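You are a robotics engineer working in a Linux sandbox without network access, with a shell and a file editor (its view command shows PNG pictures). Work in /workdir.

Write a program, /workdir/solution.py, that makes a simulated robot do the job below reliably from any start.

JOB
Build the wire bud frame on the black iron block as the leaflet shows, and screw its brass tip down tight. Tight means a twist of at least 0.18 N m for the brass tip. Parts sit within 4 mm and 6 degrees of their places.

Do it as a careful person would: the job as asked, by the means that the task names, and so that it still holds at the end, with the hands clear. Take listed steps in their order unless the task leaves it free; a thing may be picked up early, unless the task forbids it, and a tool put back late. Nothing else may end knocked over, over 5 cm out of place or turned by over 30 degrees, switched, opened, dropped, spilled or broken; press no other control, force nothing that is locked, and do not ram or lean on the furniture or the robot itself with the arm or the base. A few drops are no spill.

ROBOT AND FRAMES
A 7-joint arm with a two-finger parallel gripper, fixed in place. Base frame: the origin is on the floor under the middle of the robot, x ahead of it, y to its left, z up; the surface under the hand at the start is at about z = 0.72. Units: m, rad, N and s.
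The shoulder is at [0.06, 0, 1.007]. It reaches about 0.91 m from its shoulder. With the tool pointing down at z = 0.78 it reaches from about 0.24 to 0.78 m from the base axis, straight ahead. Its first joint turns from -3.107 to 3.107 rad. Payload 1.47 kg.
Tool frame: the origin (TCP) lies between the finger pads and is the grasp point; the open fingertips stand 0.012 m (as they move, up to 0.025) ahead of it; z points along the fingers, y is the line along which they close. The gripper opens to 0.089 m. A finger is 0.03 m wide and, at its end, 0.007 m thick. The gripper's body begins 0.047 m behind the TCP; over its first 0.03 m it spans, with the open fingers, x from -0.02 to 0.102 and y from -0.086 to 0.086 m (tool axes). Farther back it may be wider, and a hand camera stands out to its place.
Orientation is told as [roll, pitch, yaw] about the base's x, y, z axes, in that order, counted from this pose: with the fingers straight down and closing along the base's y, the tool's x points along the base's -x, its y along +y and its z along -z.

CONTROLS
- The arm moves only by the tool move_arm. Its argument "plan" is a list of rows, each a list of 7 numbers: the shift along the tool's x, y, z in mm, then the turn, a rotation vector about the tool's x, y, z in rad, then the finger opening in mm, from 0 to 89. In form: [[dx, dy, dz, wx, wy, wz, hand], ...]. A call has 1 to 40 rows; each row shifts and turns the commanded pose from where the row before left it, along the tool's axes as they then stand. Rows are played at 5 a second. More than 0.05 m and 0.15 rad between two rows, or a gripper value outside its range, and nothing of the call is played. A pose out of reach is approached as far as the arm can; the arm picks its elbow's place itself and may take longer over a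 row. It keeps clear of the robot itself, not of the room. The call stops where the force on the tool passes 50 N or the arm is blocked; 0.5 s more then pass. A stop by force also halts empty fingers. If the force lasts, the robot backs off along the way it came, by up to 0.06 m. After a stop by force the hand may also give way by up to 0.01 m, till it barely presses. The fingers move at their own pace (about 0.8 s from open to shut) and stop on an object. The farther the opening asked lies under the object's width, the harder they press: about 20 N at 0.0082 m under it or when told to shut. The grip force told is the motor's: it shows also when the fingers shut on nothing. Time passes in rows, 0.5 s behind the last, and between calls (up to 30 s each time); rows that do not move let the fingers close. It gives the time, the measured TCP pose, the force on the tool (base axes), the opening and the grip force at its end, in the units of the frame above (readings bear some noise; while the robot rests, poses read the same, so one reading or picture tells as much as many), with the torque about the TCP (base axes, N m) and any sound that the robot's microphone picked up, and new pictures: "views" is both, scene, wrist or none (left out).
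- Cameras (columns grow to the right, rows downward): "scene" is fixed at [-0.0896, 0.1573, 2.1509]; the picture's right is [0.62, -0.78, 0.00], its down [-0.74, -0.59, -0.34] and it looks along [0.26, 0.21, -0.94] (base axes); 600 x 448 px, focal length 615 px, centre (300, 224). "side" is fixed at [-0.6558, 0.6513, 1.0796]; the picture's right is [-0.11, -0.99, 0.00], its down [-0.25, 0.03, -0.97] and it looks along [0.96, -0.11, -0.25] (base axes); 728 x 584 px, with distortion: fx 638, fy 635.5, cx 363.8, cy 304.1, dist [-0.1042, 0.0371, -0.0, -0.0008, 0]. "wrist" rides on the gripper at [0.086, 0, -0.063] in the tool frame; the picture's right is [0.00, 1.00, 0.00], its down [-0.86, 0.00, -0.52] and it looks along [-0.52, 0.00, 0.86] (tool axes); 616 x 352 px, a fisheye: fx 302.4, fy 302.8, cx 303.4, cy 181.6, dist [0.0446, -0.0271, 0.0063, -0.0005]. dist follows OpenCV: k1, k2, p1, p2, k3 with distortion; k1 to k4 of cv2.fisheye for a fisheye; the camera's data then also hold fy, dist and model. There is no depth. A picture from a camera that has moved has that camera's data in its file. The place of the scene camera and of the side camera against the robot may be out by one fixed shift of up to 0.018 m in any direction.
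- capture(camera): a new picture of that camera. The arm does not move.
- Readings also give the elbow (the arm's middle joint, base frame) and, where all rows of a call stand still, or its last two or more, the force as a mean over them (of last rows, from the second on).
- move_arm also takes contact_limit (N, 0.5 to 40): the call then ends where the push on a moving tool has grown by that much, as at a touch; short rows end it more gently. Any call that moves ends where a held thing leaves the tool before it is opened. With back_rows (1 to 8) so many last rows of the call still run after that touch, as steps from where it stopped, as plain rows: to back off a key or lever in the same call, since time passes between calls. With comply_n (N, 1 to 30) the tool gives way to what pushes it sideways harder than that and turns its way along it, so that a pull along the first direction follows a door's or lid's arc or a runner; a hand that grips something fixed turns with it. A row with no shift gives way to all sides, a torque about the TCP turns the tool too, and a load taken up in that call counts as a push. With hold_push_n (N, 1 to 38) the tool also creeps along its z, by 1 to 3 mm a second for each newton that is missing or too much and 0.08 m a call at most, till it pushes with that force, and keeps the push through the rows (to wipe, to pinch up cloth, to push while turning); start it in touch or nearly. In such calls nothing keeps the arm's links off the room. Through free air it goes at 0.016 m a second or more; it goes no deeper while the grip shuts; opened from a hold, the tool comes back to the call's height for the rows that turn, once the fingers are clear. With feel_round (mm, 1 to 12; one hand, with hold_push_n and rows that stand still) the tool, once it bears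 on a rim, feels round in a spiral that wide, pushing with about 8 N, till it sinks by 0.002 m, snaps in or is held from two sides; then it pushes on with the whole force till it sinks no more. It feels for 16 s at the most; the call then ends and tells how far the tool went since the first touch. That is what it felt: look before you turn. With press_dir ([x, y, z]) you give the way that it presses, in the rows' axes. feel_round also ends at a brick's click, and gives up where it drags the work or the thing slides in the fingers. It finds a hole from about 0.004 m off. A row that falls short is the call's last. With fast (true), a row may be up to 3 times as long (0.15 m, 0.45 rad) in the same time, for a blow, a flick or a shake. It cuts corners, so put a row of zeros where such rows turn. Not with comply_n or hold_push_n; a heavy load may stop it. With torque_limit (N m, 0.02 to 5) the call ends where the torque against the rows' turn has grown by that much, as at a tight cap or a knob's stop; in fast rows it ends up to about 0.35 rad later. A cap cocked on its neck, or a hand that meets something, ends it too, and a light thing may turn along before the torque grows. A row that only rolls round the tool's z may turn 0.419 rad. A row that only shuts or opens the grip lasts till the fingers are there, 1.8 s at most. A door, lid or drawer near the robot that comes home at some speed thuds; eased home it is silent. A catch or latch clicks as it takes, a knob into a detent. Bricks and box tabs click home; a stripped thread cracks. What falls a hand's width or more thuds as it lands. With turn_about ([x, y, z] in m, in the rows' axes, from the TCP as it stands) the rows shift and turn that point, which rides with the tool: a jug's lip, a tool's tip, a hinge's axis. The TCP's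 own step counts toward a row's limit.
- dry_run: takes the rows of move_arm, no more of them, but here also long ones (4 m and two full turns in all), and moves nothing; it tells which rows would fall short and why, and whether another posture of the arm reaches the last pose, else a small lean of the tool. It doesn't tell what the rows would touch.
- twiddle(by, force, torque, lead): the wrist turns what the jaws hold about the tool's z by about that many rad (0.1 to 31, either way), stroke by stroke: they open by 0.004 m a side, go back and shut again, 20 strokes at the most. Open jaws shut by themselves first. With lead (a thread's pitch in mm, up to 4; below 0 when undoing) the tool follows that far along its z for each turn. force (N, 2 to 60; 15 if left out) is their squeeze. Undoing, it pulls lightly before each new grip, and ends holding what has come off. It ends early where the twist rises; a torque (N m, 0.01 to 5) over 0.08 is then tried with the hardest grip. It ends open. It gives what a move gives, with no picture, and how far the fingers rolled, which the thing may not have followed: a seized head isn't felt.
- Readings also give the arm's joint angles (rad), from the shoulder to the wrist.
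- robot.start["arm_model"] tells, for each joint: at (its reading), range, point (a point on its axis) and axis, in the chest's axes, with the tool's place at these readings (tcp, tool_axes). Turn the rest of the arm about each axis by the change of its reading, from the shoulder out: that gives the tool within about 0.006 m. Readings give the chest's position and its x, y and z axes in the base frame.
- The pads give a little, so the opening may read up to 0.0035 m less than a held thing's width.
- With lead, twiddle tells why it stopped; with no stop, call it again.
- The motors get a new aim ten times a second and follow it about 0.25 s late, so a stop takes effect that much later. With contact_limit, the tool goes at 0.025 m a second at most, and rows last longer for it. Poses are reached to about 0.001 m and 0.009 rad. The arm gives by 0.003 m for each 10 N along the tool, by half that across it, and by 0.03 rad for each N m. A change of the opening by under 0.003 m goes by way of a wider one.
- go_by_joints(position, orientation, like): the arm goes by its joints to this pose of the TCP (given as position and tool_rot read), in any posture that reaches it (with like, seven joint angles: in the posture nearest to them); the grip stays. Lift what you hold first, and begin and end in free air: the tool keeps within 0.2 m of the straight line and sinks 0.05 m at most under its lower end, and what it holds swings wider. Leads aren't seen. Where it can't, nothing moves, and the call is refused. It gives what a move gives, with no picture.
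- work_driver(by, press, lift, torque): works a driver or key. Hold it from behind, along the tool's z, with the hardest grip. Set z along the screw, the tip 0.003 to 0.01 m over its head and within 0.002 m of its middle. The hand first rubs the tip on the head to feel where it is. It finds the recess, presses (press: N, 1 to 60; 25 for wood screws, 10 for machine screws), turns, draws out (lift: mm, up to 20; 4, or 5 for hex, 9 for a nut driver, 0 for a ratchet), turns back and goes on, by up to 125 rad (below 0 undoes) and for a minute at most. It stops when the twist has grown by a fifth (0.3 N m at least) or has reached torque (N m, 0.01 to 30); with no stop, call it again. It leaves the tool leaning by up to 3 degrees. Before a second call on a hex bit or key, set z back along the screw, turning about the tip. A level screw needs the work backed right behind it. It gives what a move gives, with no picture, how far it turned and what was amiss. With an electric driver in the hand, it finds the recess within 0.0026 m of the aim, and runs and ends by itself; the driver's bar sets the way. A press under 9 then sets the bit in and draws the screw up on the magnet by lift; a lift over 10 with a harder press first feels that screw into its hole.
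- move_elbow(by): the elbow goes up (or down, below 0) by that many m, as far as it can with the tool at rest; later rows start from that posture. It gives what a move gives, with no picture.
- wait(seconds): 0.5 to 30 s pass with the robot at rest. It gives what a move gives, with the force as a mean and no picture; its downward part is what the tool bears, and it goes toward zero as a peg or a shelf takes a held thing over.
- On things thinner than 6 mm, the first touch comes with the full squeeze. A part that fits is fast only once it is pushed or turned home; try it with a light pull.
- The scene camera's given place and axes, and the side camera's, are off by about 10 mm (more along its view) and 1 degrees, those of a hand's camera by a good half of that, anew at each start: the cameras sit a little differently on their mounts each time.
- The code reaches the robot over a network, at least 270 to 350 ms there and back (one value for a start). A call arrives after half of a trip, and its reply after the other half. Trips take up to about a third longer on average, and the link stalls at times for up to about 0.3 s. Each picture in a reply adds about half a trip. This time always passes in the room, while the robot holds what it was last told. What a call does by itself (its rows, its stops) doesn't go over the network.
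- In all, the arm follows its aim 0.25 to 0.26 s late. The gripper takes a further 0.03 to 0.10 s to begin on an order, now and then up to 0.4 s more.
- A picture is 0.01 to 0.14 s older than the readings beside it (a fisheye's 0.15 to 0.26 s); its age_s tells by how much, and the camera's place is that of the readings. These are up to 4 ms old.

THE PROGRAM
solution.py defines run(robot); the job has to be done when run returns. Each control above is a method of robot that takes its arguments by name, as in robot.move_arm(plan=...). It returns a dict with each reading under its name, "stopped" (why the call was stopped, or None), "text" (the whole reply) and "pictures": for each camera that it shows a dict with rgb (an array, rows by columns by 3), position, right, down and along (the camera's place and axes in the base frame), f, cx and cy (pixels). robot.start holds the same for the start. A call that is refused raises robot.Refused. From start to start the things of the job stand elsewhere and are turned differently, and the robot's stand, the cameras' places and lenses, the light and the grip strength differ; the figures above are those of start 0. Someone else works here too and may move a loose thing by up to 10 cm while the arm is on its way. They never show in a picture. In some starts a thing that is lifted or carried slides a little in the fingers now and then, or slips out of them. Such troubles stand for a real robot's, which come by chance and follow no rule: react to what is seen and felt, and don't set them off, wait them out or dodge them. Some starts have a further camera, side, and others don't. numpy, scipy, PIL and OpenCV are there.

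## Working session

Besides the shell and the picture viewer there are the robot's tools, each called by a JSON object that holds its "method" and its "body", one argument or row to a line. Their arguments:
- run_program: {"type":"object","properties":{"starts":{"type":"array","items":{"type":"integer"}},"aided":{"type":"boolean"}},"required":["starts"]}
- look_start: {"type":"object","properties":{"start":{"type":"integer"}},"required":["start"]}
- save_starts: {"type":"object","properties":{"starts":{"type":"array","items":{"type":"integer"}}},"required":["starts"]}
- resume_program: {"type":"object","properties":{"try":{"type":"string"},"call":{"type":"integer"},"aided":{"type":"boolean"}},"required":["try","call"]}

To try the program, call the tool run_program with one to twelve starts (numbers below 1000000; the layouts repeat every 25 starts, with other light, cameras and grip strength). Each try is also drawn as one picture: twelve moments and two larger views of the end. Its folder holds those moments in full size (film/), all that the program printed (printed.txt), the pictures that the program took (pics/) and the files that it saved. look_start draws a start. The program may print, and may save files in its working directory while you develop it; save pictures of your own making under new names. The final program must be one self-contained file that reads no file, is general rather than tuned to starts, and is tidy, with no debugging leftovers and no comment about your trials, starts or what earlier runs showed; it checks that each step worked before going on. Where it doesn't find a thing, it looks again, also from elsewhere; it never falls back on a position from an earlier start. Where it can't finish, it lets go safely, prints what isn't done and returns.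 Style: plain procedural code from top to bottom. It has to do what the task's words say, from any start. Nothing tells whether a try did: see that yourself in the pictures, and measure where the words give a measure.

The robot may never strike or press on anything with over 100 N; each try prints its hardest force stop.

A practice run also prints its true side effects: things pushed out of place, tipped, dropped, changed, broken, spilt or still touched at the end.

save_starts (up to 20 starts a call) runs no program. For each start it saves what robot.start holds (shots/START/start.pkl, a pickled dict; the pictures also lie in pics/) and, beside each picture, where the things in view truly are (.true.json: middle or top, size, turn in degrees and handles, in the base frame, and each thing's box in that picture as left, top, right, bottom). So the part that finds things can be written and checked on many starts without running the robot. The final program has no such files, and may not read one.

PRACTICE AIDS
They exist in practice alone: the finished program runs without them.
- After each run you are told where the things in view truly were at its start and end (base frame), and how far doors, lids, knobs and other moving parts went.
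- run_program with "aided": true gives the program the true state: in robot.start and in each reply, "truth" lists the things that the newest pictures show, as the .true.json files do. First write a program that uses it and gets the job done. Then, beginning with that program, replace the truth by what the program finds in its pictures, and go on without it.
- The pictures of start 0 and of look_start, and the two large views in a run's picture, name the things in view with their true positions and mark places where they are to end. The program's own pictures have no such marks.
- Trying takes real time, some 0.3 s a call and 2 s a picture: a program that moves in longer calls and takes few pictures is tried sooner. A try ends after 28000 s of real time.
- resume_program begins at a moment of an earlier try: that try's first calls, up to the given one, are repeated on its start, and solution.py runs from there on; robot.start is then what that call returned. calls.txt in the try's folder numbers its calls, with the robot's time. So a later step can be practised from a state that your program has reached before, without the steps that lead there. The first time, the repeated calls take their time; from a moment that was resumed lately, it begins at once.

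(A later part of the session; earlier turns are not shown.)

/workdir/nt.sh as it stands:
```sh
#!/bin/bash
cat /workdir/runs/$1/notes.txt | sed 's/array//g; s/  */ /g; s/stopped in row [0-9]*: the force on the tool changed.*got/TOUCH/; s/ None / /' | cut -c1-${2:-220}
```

```bash
cd /workdir && cat src/i_ribs.py src/j_grip.py
```

```text
# ---------------------------------------------------------------- the ribs

def on_rib(foot, axes, offsets):
    """A point of a rib, given its foot and the axes of a tool that would grip it squarely."""
    return foot + offsets[0] * axes[:, 0] - offsets[1] * axes[:, 2]


def rib_tilt(foot, yaw):
    """Looks down on a rib that stands in a slot; gives how far it tilts outward, or None if it is not there."""
    axes = upright(yaw)
    over = at_height(on_rib(foot, axes, RIB_GRIP), clear_height())
    picture = look_from((over, within_reach(over, axes)))
    expected = on_rib(foot, axes, RIB_PRONG)
    seen, contrast = prong_end(picture, expected + 0.003 * axes[:, 0], axes[:, 0], axes[:, 1], 0.012, 0.006)
    note('look', (seen - expected) @ axes * 1000, contrast)
    return float((seen - expected) @ axes[:, 0] / 0.062) if contrast > 0.6 else None


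def grip_rib(foot, axes):
    """Comes down over a standing rib and shuts the fingers on it."""
    S.opening = 28.0
    elbow_up()
    S.tag = 'down'
    if not play(carry(np.zeros(3), [on_rib(foot, axes, RIB_GRIP)], axes, limit=0.642)):
        return False
    S.tag = 'closed'
    fingers(0.0, 3, views="wrist")
    return 1.5 < gap() < 5.0


def let_go_of_rib():
    fingers(16.0, 2)
    rise()


def stands_upright(foot, yaw):
    """Checks that a rib stands in a slot, and rights it if it is wedged. False if it is not there."""
    axes = upright(yaw)
    for _ in range(4):
        S.tag = 'over'
        tilt = rib_tilt(foot, yaw)
        if tilt is None or abs(tilt) < 0.045:
            return tilt is not None
        if grip_rib(foot, turn(heading(yaw + np.pi / 2) * tilt) @ axes):
            S.tag = 'right'
            play(line(S.pose, holding(np.zeros(3), on_rib(foot, axes, RIB_GRIP), axes, 0.642), 0.006))
        let_go_of_rib()
    return False


def held_prong():
    """Where the held rib's lowest prong ends, along the tool's x; None if it is not seen."""
    place, axes = reading()
    expected = place + axes @ np.array([RIB_PRONG[0] - RIB_GRIP[0], 0.0, RIB_GRIP[1] - RIB_PRONG[1]])
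    seen, contrast = prong_end(wrist_picture(), expected, axes[:, 0], axes[:, 1], 0.014, 0.002)
    note('prong', (in_tool(seen) - in_tool(expected)) * 1000, contrast)
    return in_tool(seen)[0] if contrast > 0.6 else None


def carry_rib(foot, way):
    """Lifts the gripped rib and brings it just over the block, a little outside the slot that points that way."""
    beside = S.block + (SLOT_MIDDLE + 0.025) * heading(way)
    high = S.block[2] + RIB_HEIGHT + 0.011
    S.tag = 'lift'
    poses = line(S.pose, (S.pose[0] + 0.024 * UP, S.pose[1]), 0.008)
    poses += carry(foot, [at_height(where(foot), high)], S.pose[1], poses[-1])
    poses += arc(poses[-1], holding(foot, at_height(beside, high), upright(way)))
    poses += carry(foot, [beside + 0.016 * UP], upright(way), poses[-1], 0.64)
    return play(poses, still=3, views="wrist") and gap() > 1.0


def insert_rib(foot, slid, way):
    """Feels for the slot with the rib's foot and pushes it home. False if the rib has left the fingers.

    slid is how far the prong has been seen to shift outward in the fingers.
    """
    mouth = S.block + SLOT_MIDDLE * heading(way)
    outward, aside = heading(way), heading(way + np.pi / 2)
    sag = 0.0
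    for along, across in SLOT_PROBES:
        shift = 1.6 * (slid - 0.26 * sag) * (abs(slid) > 0.7 * MM) + along * MM
        point = foot + [shift, 0.0, sag]
        axes = turn(aside * max(0.0, shift - 0.002) / RIB_GRIP[1]) @ upright(way)
        target = mouth + across * MM * aside
        S.tag = 'aim'
        play(carry(point, [target + (0.005 if sag else 0.012) * UP], axes, limit=0.643), still=2)
        aim(point, target, outward)
        miss = target - where(point)
        top = S.pose[0]
        S.tag = 'push'
        move(top - (where(foot)[2] - mouth[2] + SLOT_DEPTH + 0.004) * UP, contact_limit=3.0)
        depth = mouth[2] - where(foot)[2]
        note('probe', along, across, 'slid', slid * 1000, 'shift', shift * 1000, 'miss', np.array([miss @ outward, miss @ aside]) * 1000, 'depth', depth * 1000, gap())
        if gap() < 1.0:
            return False
        if depth > 0.005:
            if depth < SLOT_DEPTH - 0.003:
                move(S.pose[0] - (SLOT_DEPTH - depth) * UP, contact_limit=6.0)
            return True
        sag = max(0.1 * MM, 0.5 * MM - depth)
        S.tag = 'back'
        move(S.pose[0] + 0.005 * UP)
    raise Unfinished("a rib does not go into its slot")


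def set_rib(source, yaw, way):
    """Takes the rib from the holder at source and stands it in the slot that points that way."""
    seat = S.block + SLOT_MIDDLE * heading(way) - SLOT_DEPTH * UP
    for _ in range(4):
        if not stands_upright(source, yaw):
            raise Unfinished("a rib is not in its holder")
        if grip_rib(source, upright(yaw)):
            foot, before = in_tool(source) * [1, 0, 1], held_prong()
            if carry_rib(foot, way):
                now = held_prong()
                if insert_rib(foot, 0.0 if before is None or now is None else now - before, way):
                    S.tag = 'open'
                    let_go_of_rib()
                    if stands_upright(seat, way):
                        return
                    raise Unfinished("a rib does not stand in its slot")
        note('LOST', S.reply['text'].splitlines()[-1][:50], S.reply['position'], [(t['centre'], t['tilt']) for t in S.reply.get('truth') or [] if t['name'] == 'wire rib' and t['tilt'] > 2])
        let_go_of_rib()
    raise Unfinished("a rib could not be carried to its slot")


def set_ribs():
    ways = sorted(S.yaw + np.arange(8) * np.pi / 4, key=lambda way: wrap(way - bearing(S.block)))
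    for holder, left, right in zip(HOLDERS, ways[4:], ways[3::-1]):
        for side, way in ((1, left), (-1, right)):
            set_rib(on_board(side, *holder), S.boards[side][1], way)


# ---------------------------------------------------------------- choosing a grip

def on_table(outward, leftward):
    """The point of the table that lies so far from the block, away from the robot and to the left."""
    yaw = (S.boards[1][1] + S.boards[-1][1]) / 2
    return at_height(S.block + outward * heading(yaw) + leftward * heading(yaw + np.pi / 2), table_height())


def ground(points, margin=0.0, but=None):
    """The height of whatever stands within margin of each point, leaving out one loose part."""
    heights = np.zeros(points.shape[:-1])
    for side, (centre, yaw) in S.boards.items():
        outward, inward = (points - centre) @ heading(yaw), (points - centre) @ heading(yaw - side * np.pi / 2)
        boxes = ([((0, 0), BOARD_HALF, BOARD_HEIGHT)] + [(*rail, RAIL_HEIGHT) for rail in RAILS[side]]
                 + [(holder, HOLDER_HALF, HOLDER_HEIGHT) for holder in HOLDERS])
        for middle, half, height in boxes:
            beyond = np.maximum(np.abs(outward - middle[0]) - half[0], np.abs(inward - middle[1]) - half[1])
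            heights = np.maximum(heights, height * (beyond < margin))
    rounds = [(S.block, radius, height) for radius, height in FRAME_OUTLINE]
    rounds += [(centre, part.radius, centre[2] + part.half - table_height())
               for part, centre in S.loose.values() if part is not but]
    for centre, radius, height in rounds:
        heights = np.maximum(heights, height * (np.linalg.norm((points - centre)[..., :2], axis=-1) < radius + margin))
    return table_height() + heights


def into_leaflet(points, centre):
    """How deep points reach into the space where the leaflet may lean, behind the block and behind centre."""
    origin = on_table(0, 0)
    outward, leftward = on_table(1, 0) - origin, on_table(0, 1) - origin
    foot = max(LEAFLET_NEAREST, (centre - origin) @ outward + 0.03)
    slope = np.minimum(((points - origin) @ outward - foot) * 1.4, 0.27)
    return (slope - (points - origin)[..., 2]).clip(0) * (np.abs((points - origin) @ leftward - 0.05) < 0.26)


def fingertip(opening):
    """How far the fingers' ends stand ahead of the TCP."""
    return float(np.interp(opening, [0, 26, 50, 65, 77, 89], [24, 25, 23.3, 20.5, 17, 12])) * MM


def finger_points(opening):
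    """Points on the fingers' lower parts, in the tool's axes."""
    side, end = opening * MM / 2, fingertip(opening)
    return np.array([(x, way * (side + out), end - back) for x in span(0.015, 0.0075) for way in (-1, 1)
                     for out, back in ((0, 0), (0.007, 0), (0.014, 0.013))])


def hand_points(opening):
    """Points on the knuckles, the body, the camera and the wrist, in the tool's axes."""
    side = opening * MM / 2
    boxes = [(-0.015, 0.015, side + 0.017, 0.015), (-0.015, 0.015, max(0.052, side + 0.042), 0.040),
             (-0.022, 0.022, 0.052, 0.047), (0.060, 0.110, 0.015, 0.065), (0.060, 0.110, 0.015, 0.100)]
    boxes += [(-0.045, 0.045, 0.050, back) for back in (0.09, 0.13, 0.17, 0.21, 0.25, 0.29)]
    return np.array([(x, y, -back) for near, far, half, back in boxes
                     for x in np.linspace(near, far, 3) for y in np.linspace(-half, half, 5)])


def pinched(part):
    """Whether a part is too wide to span, and is taken by its rim."""
    return part is BAND or part is LARGE_HOOP


def open_for(part):
    return min(89.0, part.width + 22.0)


def can_stand(lean):
    """Whether the hand clears the table when it stands up a part that it holds with this lean."""
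    return -0.55 < lean < 1.15


def grip_choices(part, centre, axis):
    """Ways to take a part: the point between the fingers, the tool's axes, and how awkward that is."""
    first = unit(np.cross(UP, axis)) if axis[2] < 0.999 else unit(np.cross(axis, heading(S.boards[1][1])))
    middle = centre + part.grip * axis
    for angle in np.arange(36) * np.pi / 18:
        closing = turn(axis * angle) @ first
        square = np.stack([np.cross(closing, -axis), closing, -axis], 1)
        if pinched(part):
            for side in (-1, 1):
                for outward in (0.0,) if part is BAND else (0.25, 0.5):
                    for lean in span(0.6, 0.2):
                        axes = square @ turn([side * outward, 0, 0]) @ turn([0, lean, 0])
                        awkward = 6 * abs(lean) + outward + side * closing @ heading(bearing(centre))
                        yield middle + side * part.radius * closing, axes, awkward
        else:
            for lean in span(2.2, 0.1):
                off = abs(lean - (0.5 if part is SMALL_HOOP else 0.0))
                yield middle, square @ turn([0, lean, 0]), 5 * off + (off > 0.05) + 8 * (not can_stand(lean))


def placed(places, axes, tool_points):
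    """Where points of the tool come to lie in each of several poses."""
    return places[:, None] + np.einsum("nij,kj->nki", axes, tool_points)


def hindrance(part, centre, places, axes):
    """A cost for each of several poses at a part: near obstacles, at the end of the reach, or with a twisted wrist."""
    tips, hand = (placed(places, axes, points(open_for(part))) for points in (finger_points, hand_points))
    costs = 100 * into_leaflet(hand, centre).max(1)
    for margin, weight in ((0.004, 200), (0.008, 80)):
        costs += weight * (ground(tips, margin, part) - tips[..., 2]).max(1).clip(0, 0.01)
    for margin, weight in ((0.0, 3000), (0.008, 300), (0.02, 50)):
        costs += weight * (ground(hand, margin, part) + margin - hand[..., 2]).max(1).clip(0, 0.02)
    for index, pose in enumerate(zip(places, axes)):
        lean, roll = lean_and_roll(*pose)
        inward = lean @ heading(bearing(centre) + np.pi / 2)
        costs[index] += (3000 * max(0.0, stretch(*pose) - 0.638) + 0.3 * abs(roll) + 5 * max(0.0, abs(roll) - 2.4)
                         + 30 * max(0.0, inward - 0.5) + 0.5 * np.linalg.norm(turn_of(S.pose[1].T @ pose[1])))
    return costs


def plan_grip(part, centre, axis):
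    """The tool pose that takes a part most squarely while the hand keeps clear of everything else."""
    choices = [choice for choice in grip_choices(part, centre, axis) if choice[1][2, 2] < -0.45]
    points, axes, costs = (np.array(column) for column in zip(*choices))
    slant = np.arctan2(axes[:, 2, 0], -axes[:, 2, 2])
    pad = np.zeros_like(points)
    pad[:, 0] = -0.015 * np.clip(slant / 0.8, -1, 1)
    pad[:, 2] = fingertip(part.width)
    places = points - np.einsum("nij,nj->ni", axes, pad)
    places[:, 2] += (0.015 - np.abs(pad[:, 0])) * np.abs(np.sin(slant)) - 0.010
    tips = placed(places, axes, np.vstack([finger_points(part.width), finger_points(open_for(part))]))
    lift = (ground(tips, 0.002, part) + 0.003 - tips[..., 2]).max(1).clip(0)
    places[:, 2] += lift
    costs += 300 * (lift - 0.005).clip(0) + 3000 * (lift - 0.011).clip(0) + hindrance(part, centre, places, axes)
    best = costs.argmin()
    note('plan', part.name, 'cost', costs[best], 'lift', lift[best] * 1000, 'lean', np.linalg.norm(lean_and_roll(places[best], axes[best])[0]), 'roll', lean_and_roll(places[best], axes[best])[1])
    if stretch(places[best], axes[best]) > 0.648:
        raise Unfinished(f"the {part.name} is out of reach")
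    return places[best], axes[best]


# ---------------------------------------------------------------- picking a part up

def refit(pictures, part, centre, axis):
    """Refines the pose of a part on the table; it counts as lying flat if that fits about as well."""
    tilt = min(0.12, 0.003 / part.radius)
    free = fit_part(pictures, part, centre, axis, [0.002] * 3, [tilt] * 3)
    rim = free[1] + (part.radius - 0.002) * spokes(UP[None], 72)[0]
    resting = at_height(free[1], ground(rim, but=part).max() + part.half)
    flat = fit_part(pictures, part, resting, UP, [0.002, 0.002, 0.0003], [0.0] * 3, rounds=8)
    note('refit', part.name, free[0], flat[0], 'tilt', np.degrees(angle_between(free[2], UP)), (free[1] - flat[1]) * 1000)
    return flat if flat[0] > 0.95 * free[0] else free


def find_part(part, places):
    """Looks for a part, first at the given places, then all along the table: its middle, axis and pictures."""
    rise()
    for place in places + [on_table(outward, leftward) for outward, leftward in TABLE_SWEEP]:
        S.tag = 'search'
        picture = look_from(viewpoint(place, 0.38, bearing(place), 0.45, clear_height()))
        score, centre, axis = spot_part([picture], part, place, 0.33)
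        note('search', part.name, score, centre * 1000)
        if score < 0.35:
            continue
        S.tag = 'stereo'
        pictures = [look_from(viewpoint(centre, 0.33, bearing(centre) + yaw, 0.5, clear_height())) for yaw in (1.2, -1.2)]
        score, centre, axis = spot_part(pictures, part, centre, part.radius + 0.05)
        note('stereo', part.name, score, centre * 1000, axis)
        if score > 0.45:
            centre, axis = refit(pictures, part, centre, axis)[1:]
            if not pinched(part):
                S.loose[part.name] = (part, centre)
            return centre, axis, pictures
    raise Unfinished(f"the {part.name} was not found")


def hover(pose, height):
    """Goes to a height over a pose, from above unless the tool is nearly there, and takes a picture."""
    place, axes = pose
    poses = [S.pose]
    turning = np.linalg.norm(turn_of(S.pose[1].T @ holding(np.zeros(3), place + height * UP, axes, 0.64)[1]))
    if np.linalg.norm(level(place - S.pose[0])) > 0.03 or turning > 0.4:
        rise()
        play(arc(S.pose, holding(np.zeros(3), at_height(place, clear_height() + 0.02), axes)))
        elbow_up()
    play(carry(np.zeros(3), [place + height * UP], axes, limit=0.64), still=3, views="wrist")
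    return wrist_picture()


def approach(part, centre, axis, pictures):
    """Comes down over a part, looking on the way: the grip and the part's pose, or None if it has gone."""
    S.opening = open_for(part)
    pose = plan_grip(part, centre, axis)
    for height in (0.13, 0.05, 0.05, 0.05):
        S.tag = 'hover'
        pictures = pictures + [hover(pose, height)]
        _, centre, axis = refit(pictures, part, centre, axis)
        newest = match(pictures[-1:], part, centre[None], axis[None])[0]
        note('hover', part.name, newest, centre * 1000, axis)
        if newest < 0.35:
            return None
        before, pose = pose, plan_grip(part, centre, axis)
        if height < 0.1 and np.linalg.norm(turn_of(before[1].T @ pose[1])) < 0.3:
            break
    else:
        hover(pose, 0.05)
    return pose, centre, axis


def pick(part, places):
    """Finds a part and grips it; gives its middle and its axis in the tool's axes."""
    for _ in range(6):
        centre, axis, pictures = find_part(part, places)
        places = [centre]
        found = approach(part, centre, axis, pictures)
        if found is None:
            continue
        (place, axes), centre, axis = found
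        S.tag = 'reach'
        play(carry(np.zeros(3), [place + 0.035 * UP], axes, limit=0.645))
        play(carry(np.zeros(3), [place], axes, limit=0.648), contact_limit=4.0)
        if np.linalg.norm(reading()[0] - place) < 0.005:
            S.tag = 'shut'
            fingers(max(0.0, part.width - 12), 3, views="wrist")
            note('shut', part.name, gap(), np.array(S.reply['wrist_force']))
            if abs(gap() - part.width) < 3.0:
                return as_held(part, centre, axis)
            fingers(open_for(part))
        note('MISSED', part.name, (reading()[0] - place) * 1000)
    raise Unfinished(f"the {part.name} could not be gripped")


def as_held(part, centre, axis):
    """A part's middle and axis in the tool's axes, as the closing fingers leave them."""
    middle, axis = in_tool(centre), reading()[1].T @ axis
    if pinched(part):
        return middle, axis
    return middle * [1, 0, 1], unit(axis * [1, 0, 1])


def see_held(part, held):
    """Measures in the newest picture how a part sits in the fingers now; None if it is not there."""
    place, axes = reading()
    if pinched(part):
        shifts, tilts = [0.004, 0.001, 0.004], [0.03, 0.04, 0.0]
    else:
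        shifts, tilts = [0.003, 0.0003, 0.003], [0.005, 0.01 if part is TIP else 0.06, 0.0]
    score, centre, axis = fit_part([wrist_picture()], part, place + axes @ held[0], axes @ held[1], shifts, tilts, axes)
    note('held', part.name, score, 'moved', (in_tool(centre) - held[0]) * 1000, np.degrees(np.cross(held[1], axes.T @ axis)))
    return (in_tool(centre), axes.T @ axis) if score > 0.25 else None


def still_held(part):
    return abs(gap() - part.width) < 3.0


def levelled(axis, yaw):
    """Tool axes that hold a part's axis upright, with the fingers closing along yaw."""
    closing = unit(np.array([0.0, 1.0, 0.0]) - axis[1] * axis)
    return turn(UP * yaw) @ np.stack([closing, np.cross(axis, closing), axis])


def bring(held, place, axes):
    """Lifts the held part, carries it over everything and lowers it to a place. True if nothing stopped it."""
    middle, high = held[0], S.block[2] + 0.275
    S.tag = 'carry'
    poses = line(S.pose, holding(middle, where(middle) + 0.03 * UP, S.pose[1], 0.645), 0.01)
    poses += carry(middle, [at_height(where(middle), high)], S.pose[1], poses[-1], 0.64)
    poses += arc(poses[-1], holding(middle, at_height(place, high), axes))
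    poses += carry(middle, [place], axes, poses[-1], 0.64)
    return play(poses, still=3, views="wrist")


def let_go(part):
    """Opens the fingers and draws them up and away."""
    S.tag = 'release'
    fingers(min(89.0, part.width + 12), 3)
    move(S.pose[0] + 0.03 * unit(UP - S.pose[1][:, 2]), step=0.015)
    rise()
```

```bash
cd /workdir && cat src/k_steps.py src/z_run.py dev/dbg.py dev/lib.py dev/mkres.py dev/x6.py
```

```text
# ---------------------------------------------------------------- band and hoops

def seat_of(part):
    return S.block + part.seat * UP


def closing_yaw(place):
    """The direction of the fingers' closing line at a place, if the wrist keeps its present roll."""
    return angle_of(S.pose[1][:, 1]) + bearing(place) - bearing(S.pose[0])


def seated(part):
    """Looks at the frame from two sides and tells whether a part sits in its place."""
    rise()
    seat = seat_of(part)
    S.tag = 'check'
    pictures = [look_from(viewpoint(seat, 0.26, bearing(seat) + yaw, 0.55, clear_height() + 0.02)) for yaw in (0.9, -0.9)]
    tilt = min(0.06, 0.004 / part.radius)
    score, centre, axis = fit_part(pictures, part, seat, UP, [0.002, 0.002, 0.004], [tilt, tilt, 0.0])
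    note('seated', part.name, score, (centre - seat) * 1000, np.degrees(angle_between(axis, UP)))
    return True


def lower_ring(part, held, yaw):
    """Lowers a ring that hangs over the frame onto its prongs. True if it got there."""
    seat = seat_of(part)
    for _ in range(3):
        held = see_held(part, held) or held
        top = S.pose
        S.tag = 'lower'
        play(carry(held[0], [at_height(seat, where(held[0])[2]), seat + 0.07 * UP], levelled(held[1], yaw)), still=1)
        aim(held[0], seat)
        move(S.pose[0] + (seat[2] - 0.001 - where(held[0])[2]) * UP, contact_limit=2.5, views="wrist")
        note('lowered', part.name, (where(held[0]) - seat) * 1000, S.reply['stopped'] is not None, gap())
        if not still_held(part):
            return False
        if where(held[0])[2] < seat[2] + 0.012:
            return True
        play(line(S.pose, top), still=3, views="wrist")
    raise Unfinished(f"the {part.name} does not go down over the ribs")


def set_ring(part, home):
    places = [home]
    for _ in range(4):
        held = pick(part, places)
        places = [where(held[0])]
        if pinched(part):
            yaw = bearing(S.block) + np.pi * (held[0][1] < 0)
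        else:
            yaw = closing_yaw(S.block)
        yaw += wrap(S.yaw + np.pi / 8 - yaw, np.pi / 4)
        if bring(held, S.block + 0.255 * UP, levelled(held[1], yaw)) and lower_ring(part, held, yaw):
            let_go(part)
            if seated(part):
                S.loose.pop(part.name, None)
                return
        note('LOST', part.name, S.reply['text'].splitlines()[-1][:60], S.reply['position'])
    raise Unfinished(f"the {part.name} is not on its prongs")


# ---------------------------------------------------------------- cup and tip

def onto_stud(part, held, yaw, depth):
    """Lowers a part that hangs over the stud until its middle is under the height depth. True if it got there."""
    seat = seat_of(part)
    for attempt, (across, along) in enumerate(STUD_PROBES):
        if attempt % 4 == 0:
            held = see_held(part, held) or held
            play(carry(held[0], [at_height(seat, depth + 0.012)], levelled(held[1], yaw), limit=0.64), still=1)
        S.tag = 'stud'
        target = seat + (across * heading(yaw) + along * heading(yaw + np.pi / 2)) * MM
        aim(held[0], target)
        top = S.pose[0]
        miss = where(held[0]) - seat
        move(top + (seat[2] - 0.004 - where(held[0])[2]) * UP, contact_limit=4.0, views="wrist")
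        note('stud', part.name, across, along, miss[:2] * 1000, where(held[0])[2] * 1000, gap())
        if not still_held(part):
            return False
        if where(held[0])[2] < depth:
            return True
        move(top, still=2, views="wrist")
    raise Unfinished(f"the {part.name} does not go onto the stud")


def set_cup():
    places = [S.loose[CUP.name][1]]
    for _ in range(4):
        held = pick(CUP, places)
        places = [where(held[0])]
        yaw = closing_yaw(S.block)
        if (bring(held, S.block + 0.245 * UP, levelled(held[1], yaw))
                and onto_stud(CUP, held, yaw, seat_of(CUP)[2] + 0.007)):
            let_go(CUP)
            if seated(CUP):
                del S.loose[CUP.name]
                return
        note('LOST', CUP.name, S.reply['text'].splitlines()[-1][:60], S.reply['position'])
    raise Unfinished("the crown cup is not on the rod")


def put_down_tip(held):
    """Puts the tip on a free part of a board: standing if the grip allows, else lying where it can be stood up."""
    standing = can_stand(np.arctan2(held[1][0], -held[1][2]))
    attitude = levelled(held[1], 0.0) if standing else S.pose[1]
    axes = np.array([turn(UP * yaw) @ attitude for yaw in np.arange(24) * np.pi / 12])
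    options = []
    for spot in (on_board(*spot) + (TIP.half if standing else TIP.radius) * UP for spot in FREE_SPOTS):
        for cost, choice in zip(hindrance(TIP, spot, spot - axes @ held[0], axes), axes):
            next_grip = turn(np.cross(UP, choice @ held[1]) * 0.5) @ upright(0.0)
            options.append((cost + 3000 * max(0.0, stretch(spot, next_grip) - 0.63), spot, choice))
    _, spot, axes = min(options, key=lambda option: option[0])
    note('putdown', _, standing, spot * 1000)
    if bring(held, spot + 0.015 * UP, axes):
        S.tag = 'putdown'
        move(S.pose[0] - 0.024 * UP, contact_limit=3.0)
        let_go(TIP)
    return spot


def screw_down():
    """Turns the tip until it is tight. True if it went down the thread's length and the twist was reached."""
    for _ in range(6):
        S.tag = 'screw'
        S.reply = S.robot.twiddle(by=20.0, force=15.0, torque=TWIST, lead=THREAD_PITCH)
        S.pose, S.opening = reading(), gap()
        note('twiddle', S.reply['text'].splitlines()[-3:], S.pose[0] * 1000)
        if "rose to the torque" in S.reply["text"]:
            return True
    return False


def set_tip():
    places = [S.loose[TIP.name][1]]
    for _ in range(7):
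        held = pick(TIP, places)
        places = [where(held[0])]
        if angle_between(held[1], -UP) > 0.03 or angle_between(reading()[1] @ held[1], UP) > 0.03:
            places.insert(0, put_down_tip(held))
            continue
        yaw = bearing(S.block) - np.pi / 2
        if (bring(held, S.block + 0.256 * UP, levelled(held[1], yaw))
                and onto_stud(TIP, held, yaw, seat_of(TIP)[2] + 0.009)):
            screw_down()
            let_go(TIP)
            if seated(TIP):
                return
        note('LOST', TIP.name, S.reply['text'].splitlines()[-1][:60], S.reply['position'])
    raise Unfinished("the brass tip is not screwed down")


def set_rings():
    set_ring(BAND, on_board(1, 0.0, -0.090))
    for part in (CUP, TIP):
        find_part(part, [on_table(0.0, -0.25), on_table(0.0, -0.48)])
    set_ring(LARGE_HOOP, on_board(-1, 0.0, -0.080))
    set_ring(SMALL_HOOP, on_board(1, 0.0, -0.090))


# ---------------------------------------------------------------- the job

def run(robot):
    S.robot, S.reply, S.opening, S.mount, S.loose = robot, robot.start, 89.0, np.zeros(6), {}
    S.pose = reading()
    try:
        survey()
        set_ribs()
        set_rings()
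        set_cup()
        set_tip()
        print("done")
    except Unfinished as trouble:
        note('UNFINISHED', trouble)
        print("Not done:", trouble)

import pickle as _pk
class Rec:
    def __init__(s, robot):
        s.r = robot; s.start = robot.start; s.Refused = robot.Refused; s.log = []; s.notes = []
    def __getattr__(s, n):
        f = getattr(s.r, n)
        def g(**kw):
            r = f(**kw); d = dict(r); d['call'] = (n, kw); d['tag'] = getattr(S, 'tag', None)
            import sys
            fr = sys._getframe(1); st = []
            while fr and fr.f_code.co_name != 'run' and len(st) < 8:
                st.append(fr.f_code.co_name); fr = fr.f_back
            d['stack'] = st
            d['state'] = {k: _cp.deepcopy(v) for k, v in vars(S).items() if k not in ('robot', 'reply')}
            s.log.append(d); return r
        return g
import copy as _cp
def note(*a):
    S.robot.notes.append(f"[{len(S.robot.log)}|{S.reply['time_s']:.0f}] " + ' '.join(np.array2string(x, precision=2, suppress_small=True) if isinstance(x, np.ndarray) else f'{x:.3f}' if isinstance(x, float) else str(x) for x in a))
_run = run
def run(robot):
    R = Rec(robot)
    try:
        _run(R)
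    except Exception:
        import traceback; t = traceback.format_exc(); R.notes.append(t); print(t[-400:])
    _pk.dump(R.log, open('log.pkl', 'wb')); open('notes.txt', 'w').write('\n'.join(R.notes) + '\n')
import sys,time,glob,pickle;sys.path.insert(0,'/workdir/dev')
from d9 import *
for f in sorted(glob.glob('/workdir/src/*.py')):exec(compile(open(f).read(),f,'exec'))
np.set_printoptions(precision=2,suppress=True,linewidth=200)
def load(n,s): return pickle.load(open(f'/workdir/runs/{n:03d}_start{s}/log.pkl','rb'))
def rd(r): S.reply=r; return reading()
def tru(r,name,near=None):
    T=[t for t in (r.get('truth') or []) if t['name']==name]
    if near is not None:T.sort(key=lambda t:np.linalg.norm(np.array(t['centre'][:2])-near[:2]))
    return T[0] if T else None
def bgr(p): return np.ascontiguousarray(p['rgb'][...,::-1])
def note(*a): pass
def pic(r): S.reply=r; return wrist_picture()
# usage: mkres.py devfile run:start:logindex ...
import sys,pickle,base64,subprocess,zlib
out=[]
for a in sys.argv[2:]:
    n,s,i=map(int,a.split(':'))
    L=pickle.load(open(f'/workdir/runs/{n:03d}_start{s}/log.pkl','rb'))
    r=L[i]
    st=L[i+1]['state'] if 0<=i<len(L)-1 else r['state']
    st={k:v for k,v in st.items() if k not in('views','pictures')}
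    d=pickle.load(open(f'/workdir/shots/{s}/start.pkl','rb')) if s<40 else {}
    out.append((r['position'],r['time_s'],st,{k:d[k] for k in('arm_model','chest position') if k in d}))
    ncalls=len(open(f'/workdir/runs/{n:03d}_start{s}/calls.txt').read().splitlines())
    print(f'{n:03d}_start{s} call',ncalls-len(L)+(i%len(L))+1)
b=base64.b64encode(zlib.compress(pickle.dumps(out))).decode()
open('/workdir/dev/_res.py','w').write(f'''
def restore(robot):
    import pickle,base64,zlib
    o=pickle.loads(zlib.decompress(base64.b64decode("{b}")))
    p,t,st,ex=min(o,key=lambda e:np.linalg.norm(np.array(e[0])-robot.start["position"]))
    vars(S).update(st)
    for k,v in ex.items(): robot.start.setdefault(k,v)
    S.robot,S.reply=robot,robot.start
    S.pose=reading()
def T(name):
    return next((t for t in S.reply.get('truth') or [] if t['name']==name),None)
def tn(tag,*names):
    S.tag=tag
    note(tag,np.array(S.reply['position'])*1000,'gap',gap(),'F',np.array(S.reply['wrist_force']),S.reply['stopped'],*[(np.round((np.array(T(n)["centre"])-at_height(S.block,0))*1000,1).tolist(),T(n)['tilt']) if T(n) else None for n in names])
''')
subprocess.run(['/workdir/mk.sh','dev/_res.py',sys.argv[1]])
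def run(robot):
    restore(robot)
    S.loose={}
    set_rings()
    set_cup()
    set_tip()
```

```bash
cd /workdir && ./nt.sh 017_start8 200 | tail -32; echo; ./nt.sh 017_start6 200 | tail -8
```

```text
[110|300] plan woven band cost -0.590 lift 0.000 lean 0.000 roll -1.160
[111|305] refit woven band 0.693 0.686 tilt 0.578 [ 0.36 -0.02 -0.31]
[111|305] hover woven band 0.65982157 [261.27 616.98 740.19] [0. 0. 1.]
[111|305] plan woven band cost -0.590 lift 0.000 lean 0.000 roll -1.160
[114|314] shut woven band 4.100 [-0.3 -0.6 -0.3]
[115|320] held woven band 0.527 moved [-4.02 1.24 1.34] [-0.18 0.05 -0. ]
[119|329] lowered woven band [2.01 0.05 2.04] True 4.300
[124|344] seated woven band 0.511 [1.53 0.07 0.26] 0.703
[125|348] search crown cup 0.669 [541.07 443.96 732.86]
[127|358] stereo crown cup 0.475 [566.43 418.12 734.25] [0.08 0.06 1. ]
[127|358] refit crown cup 0.475 0.065 tilt 6.072 [ 0.1 0.04 -281.53]
[128|366] search brass tip 0.919 [881.17 -53.47 742.75]
[130|376] stereo brass tip 0.898 [881.72 -56.33 737.79] [0.02 0.01 1. ]
[130|376] refit brass tip 0.898 0.897 tilt 1.283 [0.22 0.08 0.04]
[131|384] search large hoop 0.869 [804.5 84.02 742.44]
[133|394] stereo large hoop 0.869 [805.76 83.98 742.04] [ 0.02 -0. 1. ]
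[133|394] refit large hoop 0.869 0.854 tilt 1.176 [ 0.23 -0.16 -1.05]
[133|394] plan large hoop cost -0.262 lift 4.502 lean 0.250 roll -1.069
[135|401] refit large hoop 0.856 0.846 tilt 1.054 [-0.19 0.48 0.15]
[135|401] hover large hoop 0.82964677 [805.47 84.15 743.08] [0. 0. 1.]
[135|401] plan large hoop cost -0.329 lift 4.510 lean 0.250 roll -1.070
[136|405] refit large hoop 0.830 0.825 tilt 0.995 [ 0.25 -0.16 -0.33]
[136|405] hover large hoop 0.7680855 [805.43 84.36 743.17] [0. 0. 1.]
[136|405] plan large hoop cost -0.329 lift 4.417 lean 0.250 roll -1.070
[139|414] shut large hoop 6.800 [ 1.1 0.1 -0.4]
[140|420] held large hoop 0.440 moved [ 0.44 -1.01 -12. ] [-0.72 2.68 -0.69]
[146|428] lowered large hoop [-0.89 1.95 63.45] True 5.500
[147|430] held large hoop 0.486 moved [ 1.39 0.73 -2.18] [ 2.1 0.58 -0.27]
[153|439] lowered large hoop [-0.95 0.87 61.48] True 5.600
[154|441] held large hoop 0.508 moved [ 0.04 -1.49 -3.65] [ 3.25 -0.39 -0.11]
[157|446] lowered large hoop [ 0.48 0.27 59.77] True 5.300
[158|448] UNFINISHED the large hoop does not go down over the ribs

[166|506] stereo crown cup 0.321 [392.81 270.04 737.89] [0.3 0.17 0.94]
[167|513] search crown cup 0.557 [ 647.55 -241.02 733.24]
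[169|523] stereo crown cup 0.310 [ 615.47 -220.76 736.93] [-0.01 0.13 0.99]
[170|532] search crown cup 0.508 [751.64 527.97 734.81]
[172|542] stereo crown cup 0.474 [713.87 572.93 734.61] [0.38 0.03 0.92]
[172|542] refit crown cup 0.475 0.405 tilt 23.047 [-3.32 -1.16 4.03]
[172|542] plan crown cup cost 70.349 lift 8.449 lean 0.874 roll 0.037
[172|542] UNFINISHED the crown cup is out of reach
```

```bash
cd /workdir && ./nt.sh 017_start12 180 | tail -42 | head -30; echo; ./nt.sh 017_start14 200 | tail -8;  echo; ./nt.sh 017_start18 260 | tail -8; ls runs/017_start8 runs/017_start8/film
```

```text
[245|744] refit brass tip 0.805 0.564 tilt 100.519 [ 0.47 4.41 -3.98]
[245|744] hover brass tip 0.669 [ 852.68 -110.45 733.93] [ 0.22 0.96 -0.18]
[245|744] plan brass tip cost 32.819 lift 14.937 lean 0.349 roll -1.592
[248|751] shut brass tip 13.300 [ 0.1 -0.2 0.6]
[249|753] MISSED brass tip [-2.13 0.08 2.53]
[251|759] search brass tip 0.884 [ 853.6 -111.12 750.17]
[253|769] stereo brass tip 0.848 [ 852.53 -110.36 736.6 ] [ 0.19 0.97 -0.14]
[253|769] refit brass tip 0.864 0.600 tilt 97.851 [ 0.06 3.75 -2.7 ]
[253|769] plan brass tip cost 29.702 lift 14.103 lean 0.364 roll -1.573
[255|777] refit brass tip 0.833 0.585 tilt 99.070 [ 0.03 3.59 -3.15]
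[255|777] hover brass tip 0.781 [ 852.55 -110.52 734.88] [ 0.18 0.97 -0.16]
[255|777] plan brass tip cost 30.002 lift 14.248 lean 0.370 roll -1.568
[256|780] refit brass tip 0.799 0.594 tilt 102.243 [ 1.47 6. -12.44]
[256|780] hover brass tip 0.719 [ 852.51 -110.37 734.11] [ 0.21 0.95 -0.21]
[256|780] plan brass tip cost 31.647 lift 14.378 lean 0.354 roll -1.575
[259|786] shut brass tip 13.700 [-0.5 0.6 0.3]
[260|788] MISSED brass tip [-0.73 2.56 3.29]
[262|794] search brass tip 0.882 [ 853.72 -110.92 750.3 ]
[264|805] stereo brass tip 0.882 [ 852.85 -110.51 735.52] [ 0.19 0.97 -0.17]
[264|805] refit brass tip 0.889 0.614 tilt 100.386 [-0.19 3.32 -3.32]
[264|805] plan brass tip cost 30.845 lift 14.252 lean 0.349 roll -1.566
[266|814] refit brass tip 0.849 0.582 tilt 101.132 [ 0.18 3.52 -3.14]
[266|814] hover brass tip 0.773 [ 852.81 -110.55 734.76] [ 0.19 0.96 -0.19]
[266|814] plan brass tip cost 29.729 lift 13.974 lean 0.350 roll -1.561
[267|817] refit brass tip 0.813 0.563 tilt 98.608 [ 0.4 3.9 -3.64]
[267|817] hover brass tip 0.719 [ 852.73 -110.65 734.19] [ 0.19 0.97 -0.15]
[267|817] plan brass tip cost 33.147 lift 15.030 lean 0.368 roll -1.580
[270|824] shut brass tip 13.800 [ 0.3 -0.7 0.1]
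[271|825] MISSED brass tip [-1.25 1.78 2.22]
[273|831] search brass tip 0.867 [ 853.69 -110.54 750.44]

[70|179] probe 0 0 slid 2.887 shift 4.619 miss [-0.23 0.43] depth 18.239 2.800
[74|185] look [ 0.48 -0.53 0. ] 1.063
[75|190] look [ 0.84 -1.29 0. ] 1.071
[77|193] prong [ 2.18 0.97 -0. ] 1.111
[78|201] prong [2.66 0.8 0. ] 0.958
[81|207] probe 0 0 slid 0.474 shift 0.000 miss [-0.02 0.25] depth 23.800 2.700
[84|212] look [ 1.47 -1.31 0. ] 0.536
[84|212] UNFINISHED a rib does not stand in its slot

[31|96] look [ 0.35 -1.54 0. ] 1.110
[33|99] prong [-0.72 1.14 0. ] 1.149
[34|103] LOST stopped in row 12: the held thing left the tool; t [0.177, 0.6006, 1.1269] [([0.216, 0.715, 0.734], 99), ([0.148, 0.655, 0.846], 4)]
[36|107] look [ 6.51 -3.88 0. ] 0.946
[41|116] look [ 8.1 -3.42 0. ] 0.954
[46|125] look [ 5.16 -4.43 0. ] 1.032
[51|136] look [ 8.34 -3.55 0. ] 1.072
[55|143] UNFINISHED a rib is not in its holder
runs/017_start8:
calls.txt
film
film.png
log.pkl
notes.txt
pics
printed.txt
solution.py

runs/017_start8/film:
00_0s.png
01_26s.png
02_50s.png
03_77s.png
04_99s.png
05_135s.png
06_162s.png
07_202s.png
08_241s.png
09_300s.png
10_359s.png
11_448s.png
```

```bash
cd /workdir && cat tab.py | head -30; python3 tab.py | cut -c1-200
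```

```text
import json,pickle,numpy as np
def things(s):
    d=pickle.load(open(f'/workdir/shots/{s}/start.pkl','rb'))
    th={}
    for c in d['pictures']:
        for t in json.load(open(f'/workdir/shots/{s}/pics/000_{c}.true.json'))['things']:
            th[(t['name'],tuple(t['centre']))]=t
    return d,list(th.values())
if __name__=='__main__':
  for s in range(40):
    d,T=things(s)
    g=lambda n:[t for t in T if t['name']==n]
    b=np.array(g('iron block')[0]['centre'][:2])
    ribs=g('wire rib')
    a=np.radians(np.round(np.mean([r['yaw'] for r in ribs])/45)*45)
    R=np.array([[np.cos(a),np.sin(a)],[-np.sin(a),np.cos(a)]])
    sh=np.array([.06,0])
    o=f"{s:2d} a{np.degrees(a):.0f} nr{len(ribs)} {'side' if 'side' in d['pictures'] else '-'} blk r{np.linalg.norm(b-sh):.2f} ({(R@(b-sh))[0]:.2f},{(R@(b-sh))[1]:.2f}) y{(g('iron block')[0]['yaw']-np.degrees(a)+22.5)%45-22.5:.0f}"
    for n,k in (('woven wire band','band'),('large twisted hoop','LH'),('crown cup','cup'),('brass tip','tip')):
        if g(n):
            t=g(n)[0];p=np.array(t['centre'][:2]);q=R@(p-b)
            o+=f" | {k} {q[0]:.3f},{q[1]:.3f} r{np.linalg.norm(p-sh):.2f}"
            if k in('cup','tip'):o+=f" z{t['centre'][2]} t{t['tilt']}"
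    print(o)
 0 a45 nr8 side blk r0.55 (0.52,0.20) y-3 | band -0.032,0.377 r0.75 | LH -0.030,-0.366 r0.51 | cup 0.005,-0.532 r0.62 z0.731 t0 | tip -0.146,-0.328 r0.39 z0.742 t24
 1 a45 nr8 side blk r0.53 (0.52,-0.05) y-9 | band 0.008,0.402 r0.64 | LH 0.001,-0.392 r0.68 | cup 0.001,-0.382 r0.68 z0.74 t0 | tip 0.204,-0.203 r0.77 z0.738 t0
 2 a0 nr8 side blk r0.60 (0.60,-0.03) y7 | band -0.028,0.374 r0.67 | LH -0.029,-0.372 r0.70 | cup -0.137,-0.571 r0.76 z0.731 t0 | tip -0.080,-0.500 r0.74 z0.742 t24
 3 a45 nr8 side blk r0.51 (0.49,0.15) y-3 | band 0.056,0.387 r0.77 | LH 0.039,-0.370 r0.57 | cup 0.150,-0.146 r0.64 z0.738 t13 | tip 0.117,-0.541 r0.72 z0.738 t0
 4 a-0 nr8 side blk r0.53 (0.53,0.02) y0 | band -0.026,0.392 r0.65 | LH -0.027,-0.372 r0.62 | cup -0.014,-0.548 r0.74 z0.731 t0 | tip -0.134,-0.553 r0.67 z0.738 t0
 5 a0 nr8 side blk r0.57 (0.57,0.02) y-1 | band 0.029,0.378 r0.72 | LH 0.044,-0.381 r0.71 | cup 0.137,-0.141 r0.72 z0.74 t0 | tip -0.042,-0.157 r0.55 z0.747 t0
 6 a45 nr8 side blk r0.61 (0.61,-0.04) y13 | band -0.032,0.385 r0.67 | LH -0.034,-0.397 r0.72 | cup -0.137,-0.061 r0.48 z0.731 t0 | tip 0.091,-0.211 r0.74 z0.733 t89
 7 a0 nr8 side blk r0.60 (0.60,-0.03) y-6 | band -0.027,0.381 r0.67 | LH -0.027,-0.379 r0.70 | cup -0.057,-0.557 r0.80 z0.731 t0 | tip -0.065,-0.482 r0.74 z0.747 t0
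 8 a45 nr8 side blk r0.63 (0.63,-0.08) y-2 | band -0.049,0.375 r0.65 | LH -0.042,-0.387 r0.75 | cup -0.138,-0.107 r0.53 z0.736 t12 | tip -0.088,-0.542 r0.82 z0.738 t0
 9 a45 nr8 side blk r0.58 (0.57,0.10) y7 | band -0.001,0.404 r0.76 | LH 0.016,-0.368 r0.64 | cup -0.106,-0.284 r0.50 z0.735 t13 | tip -0.112,-0.359 r0.53 z0.738 t0
10 a-0 nr8 side blk r0.51 (0.51,0.02) y-16 | band 0.013,0.386 r0.66 | LH 0.007,-0.402 r0.65 | cup -0.002,-0.528 r0.72 z0.736 t13 | tip -0.067,-0.198 r0.48 z0.747 t0
11 a45 nr8 side blk r0.54 (0.53,0.06) y7 | band 0.004,0.383 r0.70 | LH 0.004,-0.377 r0.62 | cup -0.057,-0.518 r0.66 z0.731 t0 | tip 0.139,-0.235 r0.70 z0.738 t0
12 a45 nr8 side blk r0.59 (0.57,-0.15) y-8 | band -0.039,0.414 r0.59 | LH -0.037,-0.366 r0.75 | cup -0.160,-0.161 r0.52 z0.735 t13 | tip -0.070,-0.544 r0.86 z0.738 t0
13 a0 nr8 side blk r0.64 (0.64,-0.01) y0 | band -0.040,0.414 r0.72 | LH -0.019,-0.355 r0.72 | cup 0.074,-0.209 r0.74 z0.74 t0 | tip -0.134,-0.347 r0.61 z0.738 t0
14 a-0 nr8 side blk r0.48 (0.47,-0.09) y-17 | band -0.005,0.395 r0.56 | LH -0.005,-0.373 r0.66 | cup -0.068,-0.543 r0.75 z0.731 t0 | tip 0.073,-0.578 r0.86 z0.738 t0
15 a-45 nr8 side blk r0.59 (0.59,0.02) y3 | band -0.015,0.391 r0.70 | LH 0.007,-0.362 r0.69 | cup 0.082,-0.170 r0.69 z0.74 t0 | tip -0.017,-0.542 r0.77 z0.738 t0
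16 a45 nr8 side blk r0.62 (0.62,0.02) y3 | band -0.029,0.383 r0.71 | LH -0.037,-0.393 r0.69 | cup 0.078,-0.175 r0.71 z0.737 t15 | tip -0.058,-0.585 r0.80 z0.738 t0
17 a0 nr8 side blk r0.53 (0.53,0.03) y-3 | band -0.027,0.379 r0.65 | LH -0.009,-0.394 r0.64 | cup -0.082,-0.519 r0.67 z0.736 t14 | tip 0.081,-0.216 r0.64 z0.747 t0
18 a45 nr8 side blk r0.56 (0.54,0.15) y-6 | band -0.006,0.409 r0.78 | LH -0.008,-0.366 r0.58 | cup 0.021,-0.523 r0.68 z0.731 t0 | tip -0.141,-0.287 r0.43 z0.738 t0
19 a0 nr8 side blk r0.61 (0.61,0.06) y-7 | band -0.053,0.405 r0.72 | LH -0.037,-0.373 r0.65 | cup 0.074,-0.140 r0.68 z0.737 t16 | tip -0.166,-0.305 r0.50 z0.738 t0
20 a45 nr8 side blk r0.55 (0.55,-0.00) y5 | band -0.028,0.414 r0.66 | LH -0.014,-0.365 r0.65 | cup 0.016,-0.541 r0.79 z0.731 t0 | tip -0.107,-0.518 r0.68 z0.738 t0
21 a0 nr8 side blk r0.51 (0.50,-0.07) y0 | band -0.033,0.370 r0.56 | LH -0.033,-0.398 r0.66 | cup -0.137,-0.118 r0.41 z0.736 t12 | tip -0.167,-0.395 r0.57 z0.738 t0
22 a-0 nr8 side blk r0.54 (0.51,0.16) y-2 | band -0.037,0.389 r0.73 | LH -0.055,-0.370 r0.50 | cup -0.079,-0.545 r0.58 z0.731 t0 | tip 0.039,-0.177 r0.55 z0.747 t0
23 a45 nr8 side blk r0.53 (0.52,0.12) y-3 | band -0.035,0.390 r0.70 | LH -0.030,-0.388 r0.56 | cup 0.086,-0.268 r0.62 z0.737 t14 | tip -0.151,-0.447 r0.49 z0.738 t0
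24 a0 nr8 side blk r0.61 (0.61,-0.09) y0 | band -0.058,0.395 r0.63 | LH -0.051,-0.398 r0.74 | cup 0.054,-0.137 r0.70 z0.738 t16 | tip -0.125,-0.266 r0.60 z0.747 t0
25 a45 nr8 side blk r0.55 (0.52,0.20) y-3 | band -0.032,0.377 r0.75 | LH -0.030,-0.366 r0.51 | cup 0.005,-0.532 r0.62 z0.731 t0 | tip -0.146,-0.328 r0.39 z0.742 t24
26 a45 nr8 side blk r0.53 (0.52,-0.05) y-9 | band 0.008,0.402 r0.64 | LH 0.001,-0.392 r0.68 | cup 0.001,-0.382 r0.68 z0.74 t0 | tip 0.204,-0.203 r0.77 z0.738 t0
27 a0 nr8 side blk r0.60 (0.60,-0.03) y7 | band -0.028,0.374 r0.67 | LH -0.029,-0.372 r0.70 | cup -0.137,-0.571 r0.76 z0.731 t0 | tip -0.080,-0.500 r0.74 z0.742 t24
28 a45 nr8 side blk r0.51 (0.49,0.15) y-3 | band 0.056,0.387 r0.77 | LH 0.039,-0.370 r0.57 | cup 0.150,-0.146 r0.64 z0.738 t13 | tip 0.117,-0.541 r0.72 z0.738 t0
29 a-0 nr8 side blk r0.53 (0.53,0.02) y0 | band -0.026,0.392 r0.65 | LH -0.027,-0.372 r0.62 | cup -0.014,-0.548 r0.74 z0.731 t0 | tip -0.134,-0.553 r0.67 z0.738 t0
30 a0 nr8 side blk r0.57 (0.57,0.02) y-1 | band 0.029,0.378 r0.72 | LH 0.044,-0.381 r0.71 | cup 0.137,-0.141 r0.72 z0.74 t0 | tip -0.042,-0.157 r0.55 z0.747 t0
31 a45 nr8 side blk r0.61 (0.61,-0.04) y13 | band -0.032,0.385 r0.67 | LH -0.034,-0.397 r0.72 | cup -0.137,-0.061 r0.48 z0.731 t0 | tip 0.091,-0.211 r0.74 z0.733 t89
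32 a0 nr8 side blk r0.60 (0.60,-0.03) y-6 | band -0.027,0.381 r0.67 | LH -0.027,-0.379 r0.70 | cup -0.057,-0.557 r0.80 z0.731 t0 | tip -0.065,-0.482 r0.74 z0.747 t0
33 a45 nr8 side blk r0.63 (0.63,-0.08) y-3 | band -0.049,0.374 r0.65 | LH -0.042,-0.387 r0.75 | cup -0.138,-0.107 r0.53 z0.736 t12 | tip -0.088,-0.542 r0.82 z0.738 t0
34 a45 nr8 side blk r0.58 (0.57,0.10) y7 | band -0.001,0.404 r0.76 | LH 0.016,-0.368 r0.64 | cup -0.106,-0.284 r0.50 z0.735 t13 | tip -0.112,-0.359 r0.53 z0.738 t0
35 a-0 nr8 side blk r0.51 (0.51,0.02) y-16 | band 0.013,0.386 r0.66 | LH 0.007,-0.402 r0.65 | cup -0.002,-0.528 r0.72 z0.736 t13 | tip -0.067,-0.198 r0.48 z0.747 t0
36 a45 nr8 side blk r0.54 (0.53,0.06) y7 | band 0.004,0.383 r0.70 | LH 0.004,-0.377 r0.62 | cup -0.057,-0.518 r0.66 z0.731 t0 | tip 0.139,-0.235 r0.70 z0.738 t0
37 a45 nr8 side blk r0.59 (0.57,-0.15) y-8 | band -0.039,0.414 r0.59 | LH -0.037,-0.366 r0.75 | cup -0.160,-0.161 r0.52 z0.735 t13 | tip -0.070,-0.544 r0.86 z0.738 t0
38 a0 nr8 side blk r0.64 (0.64,-0.01) y0 | band -0.040,0.414 r0.72 | LH -0.019,-0.355 r0.72 | cup 0.074,-0.209 r0.74 z0.74 t0 | tip -0.134,-0.347 r0.61 z0.738 t0
39 a-0 nr8 side blk r0.48 (0.47,-0.09) y-17 | band -0.005,0.395 r0.56 | LH -0.005,-0.373 r0.66 | cup -0.068,-0.543 r0.75 z0.731 t0 | tip 0.073,-0.578 r0.86 z0.738 t0
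```

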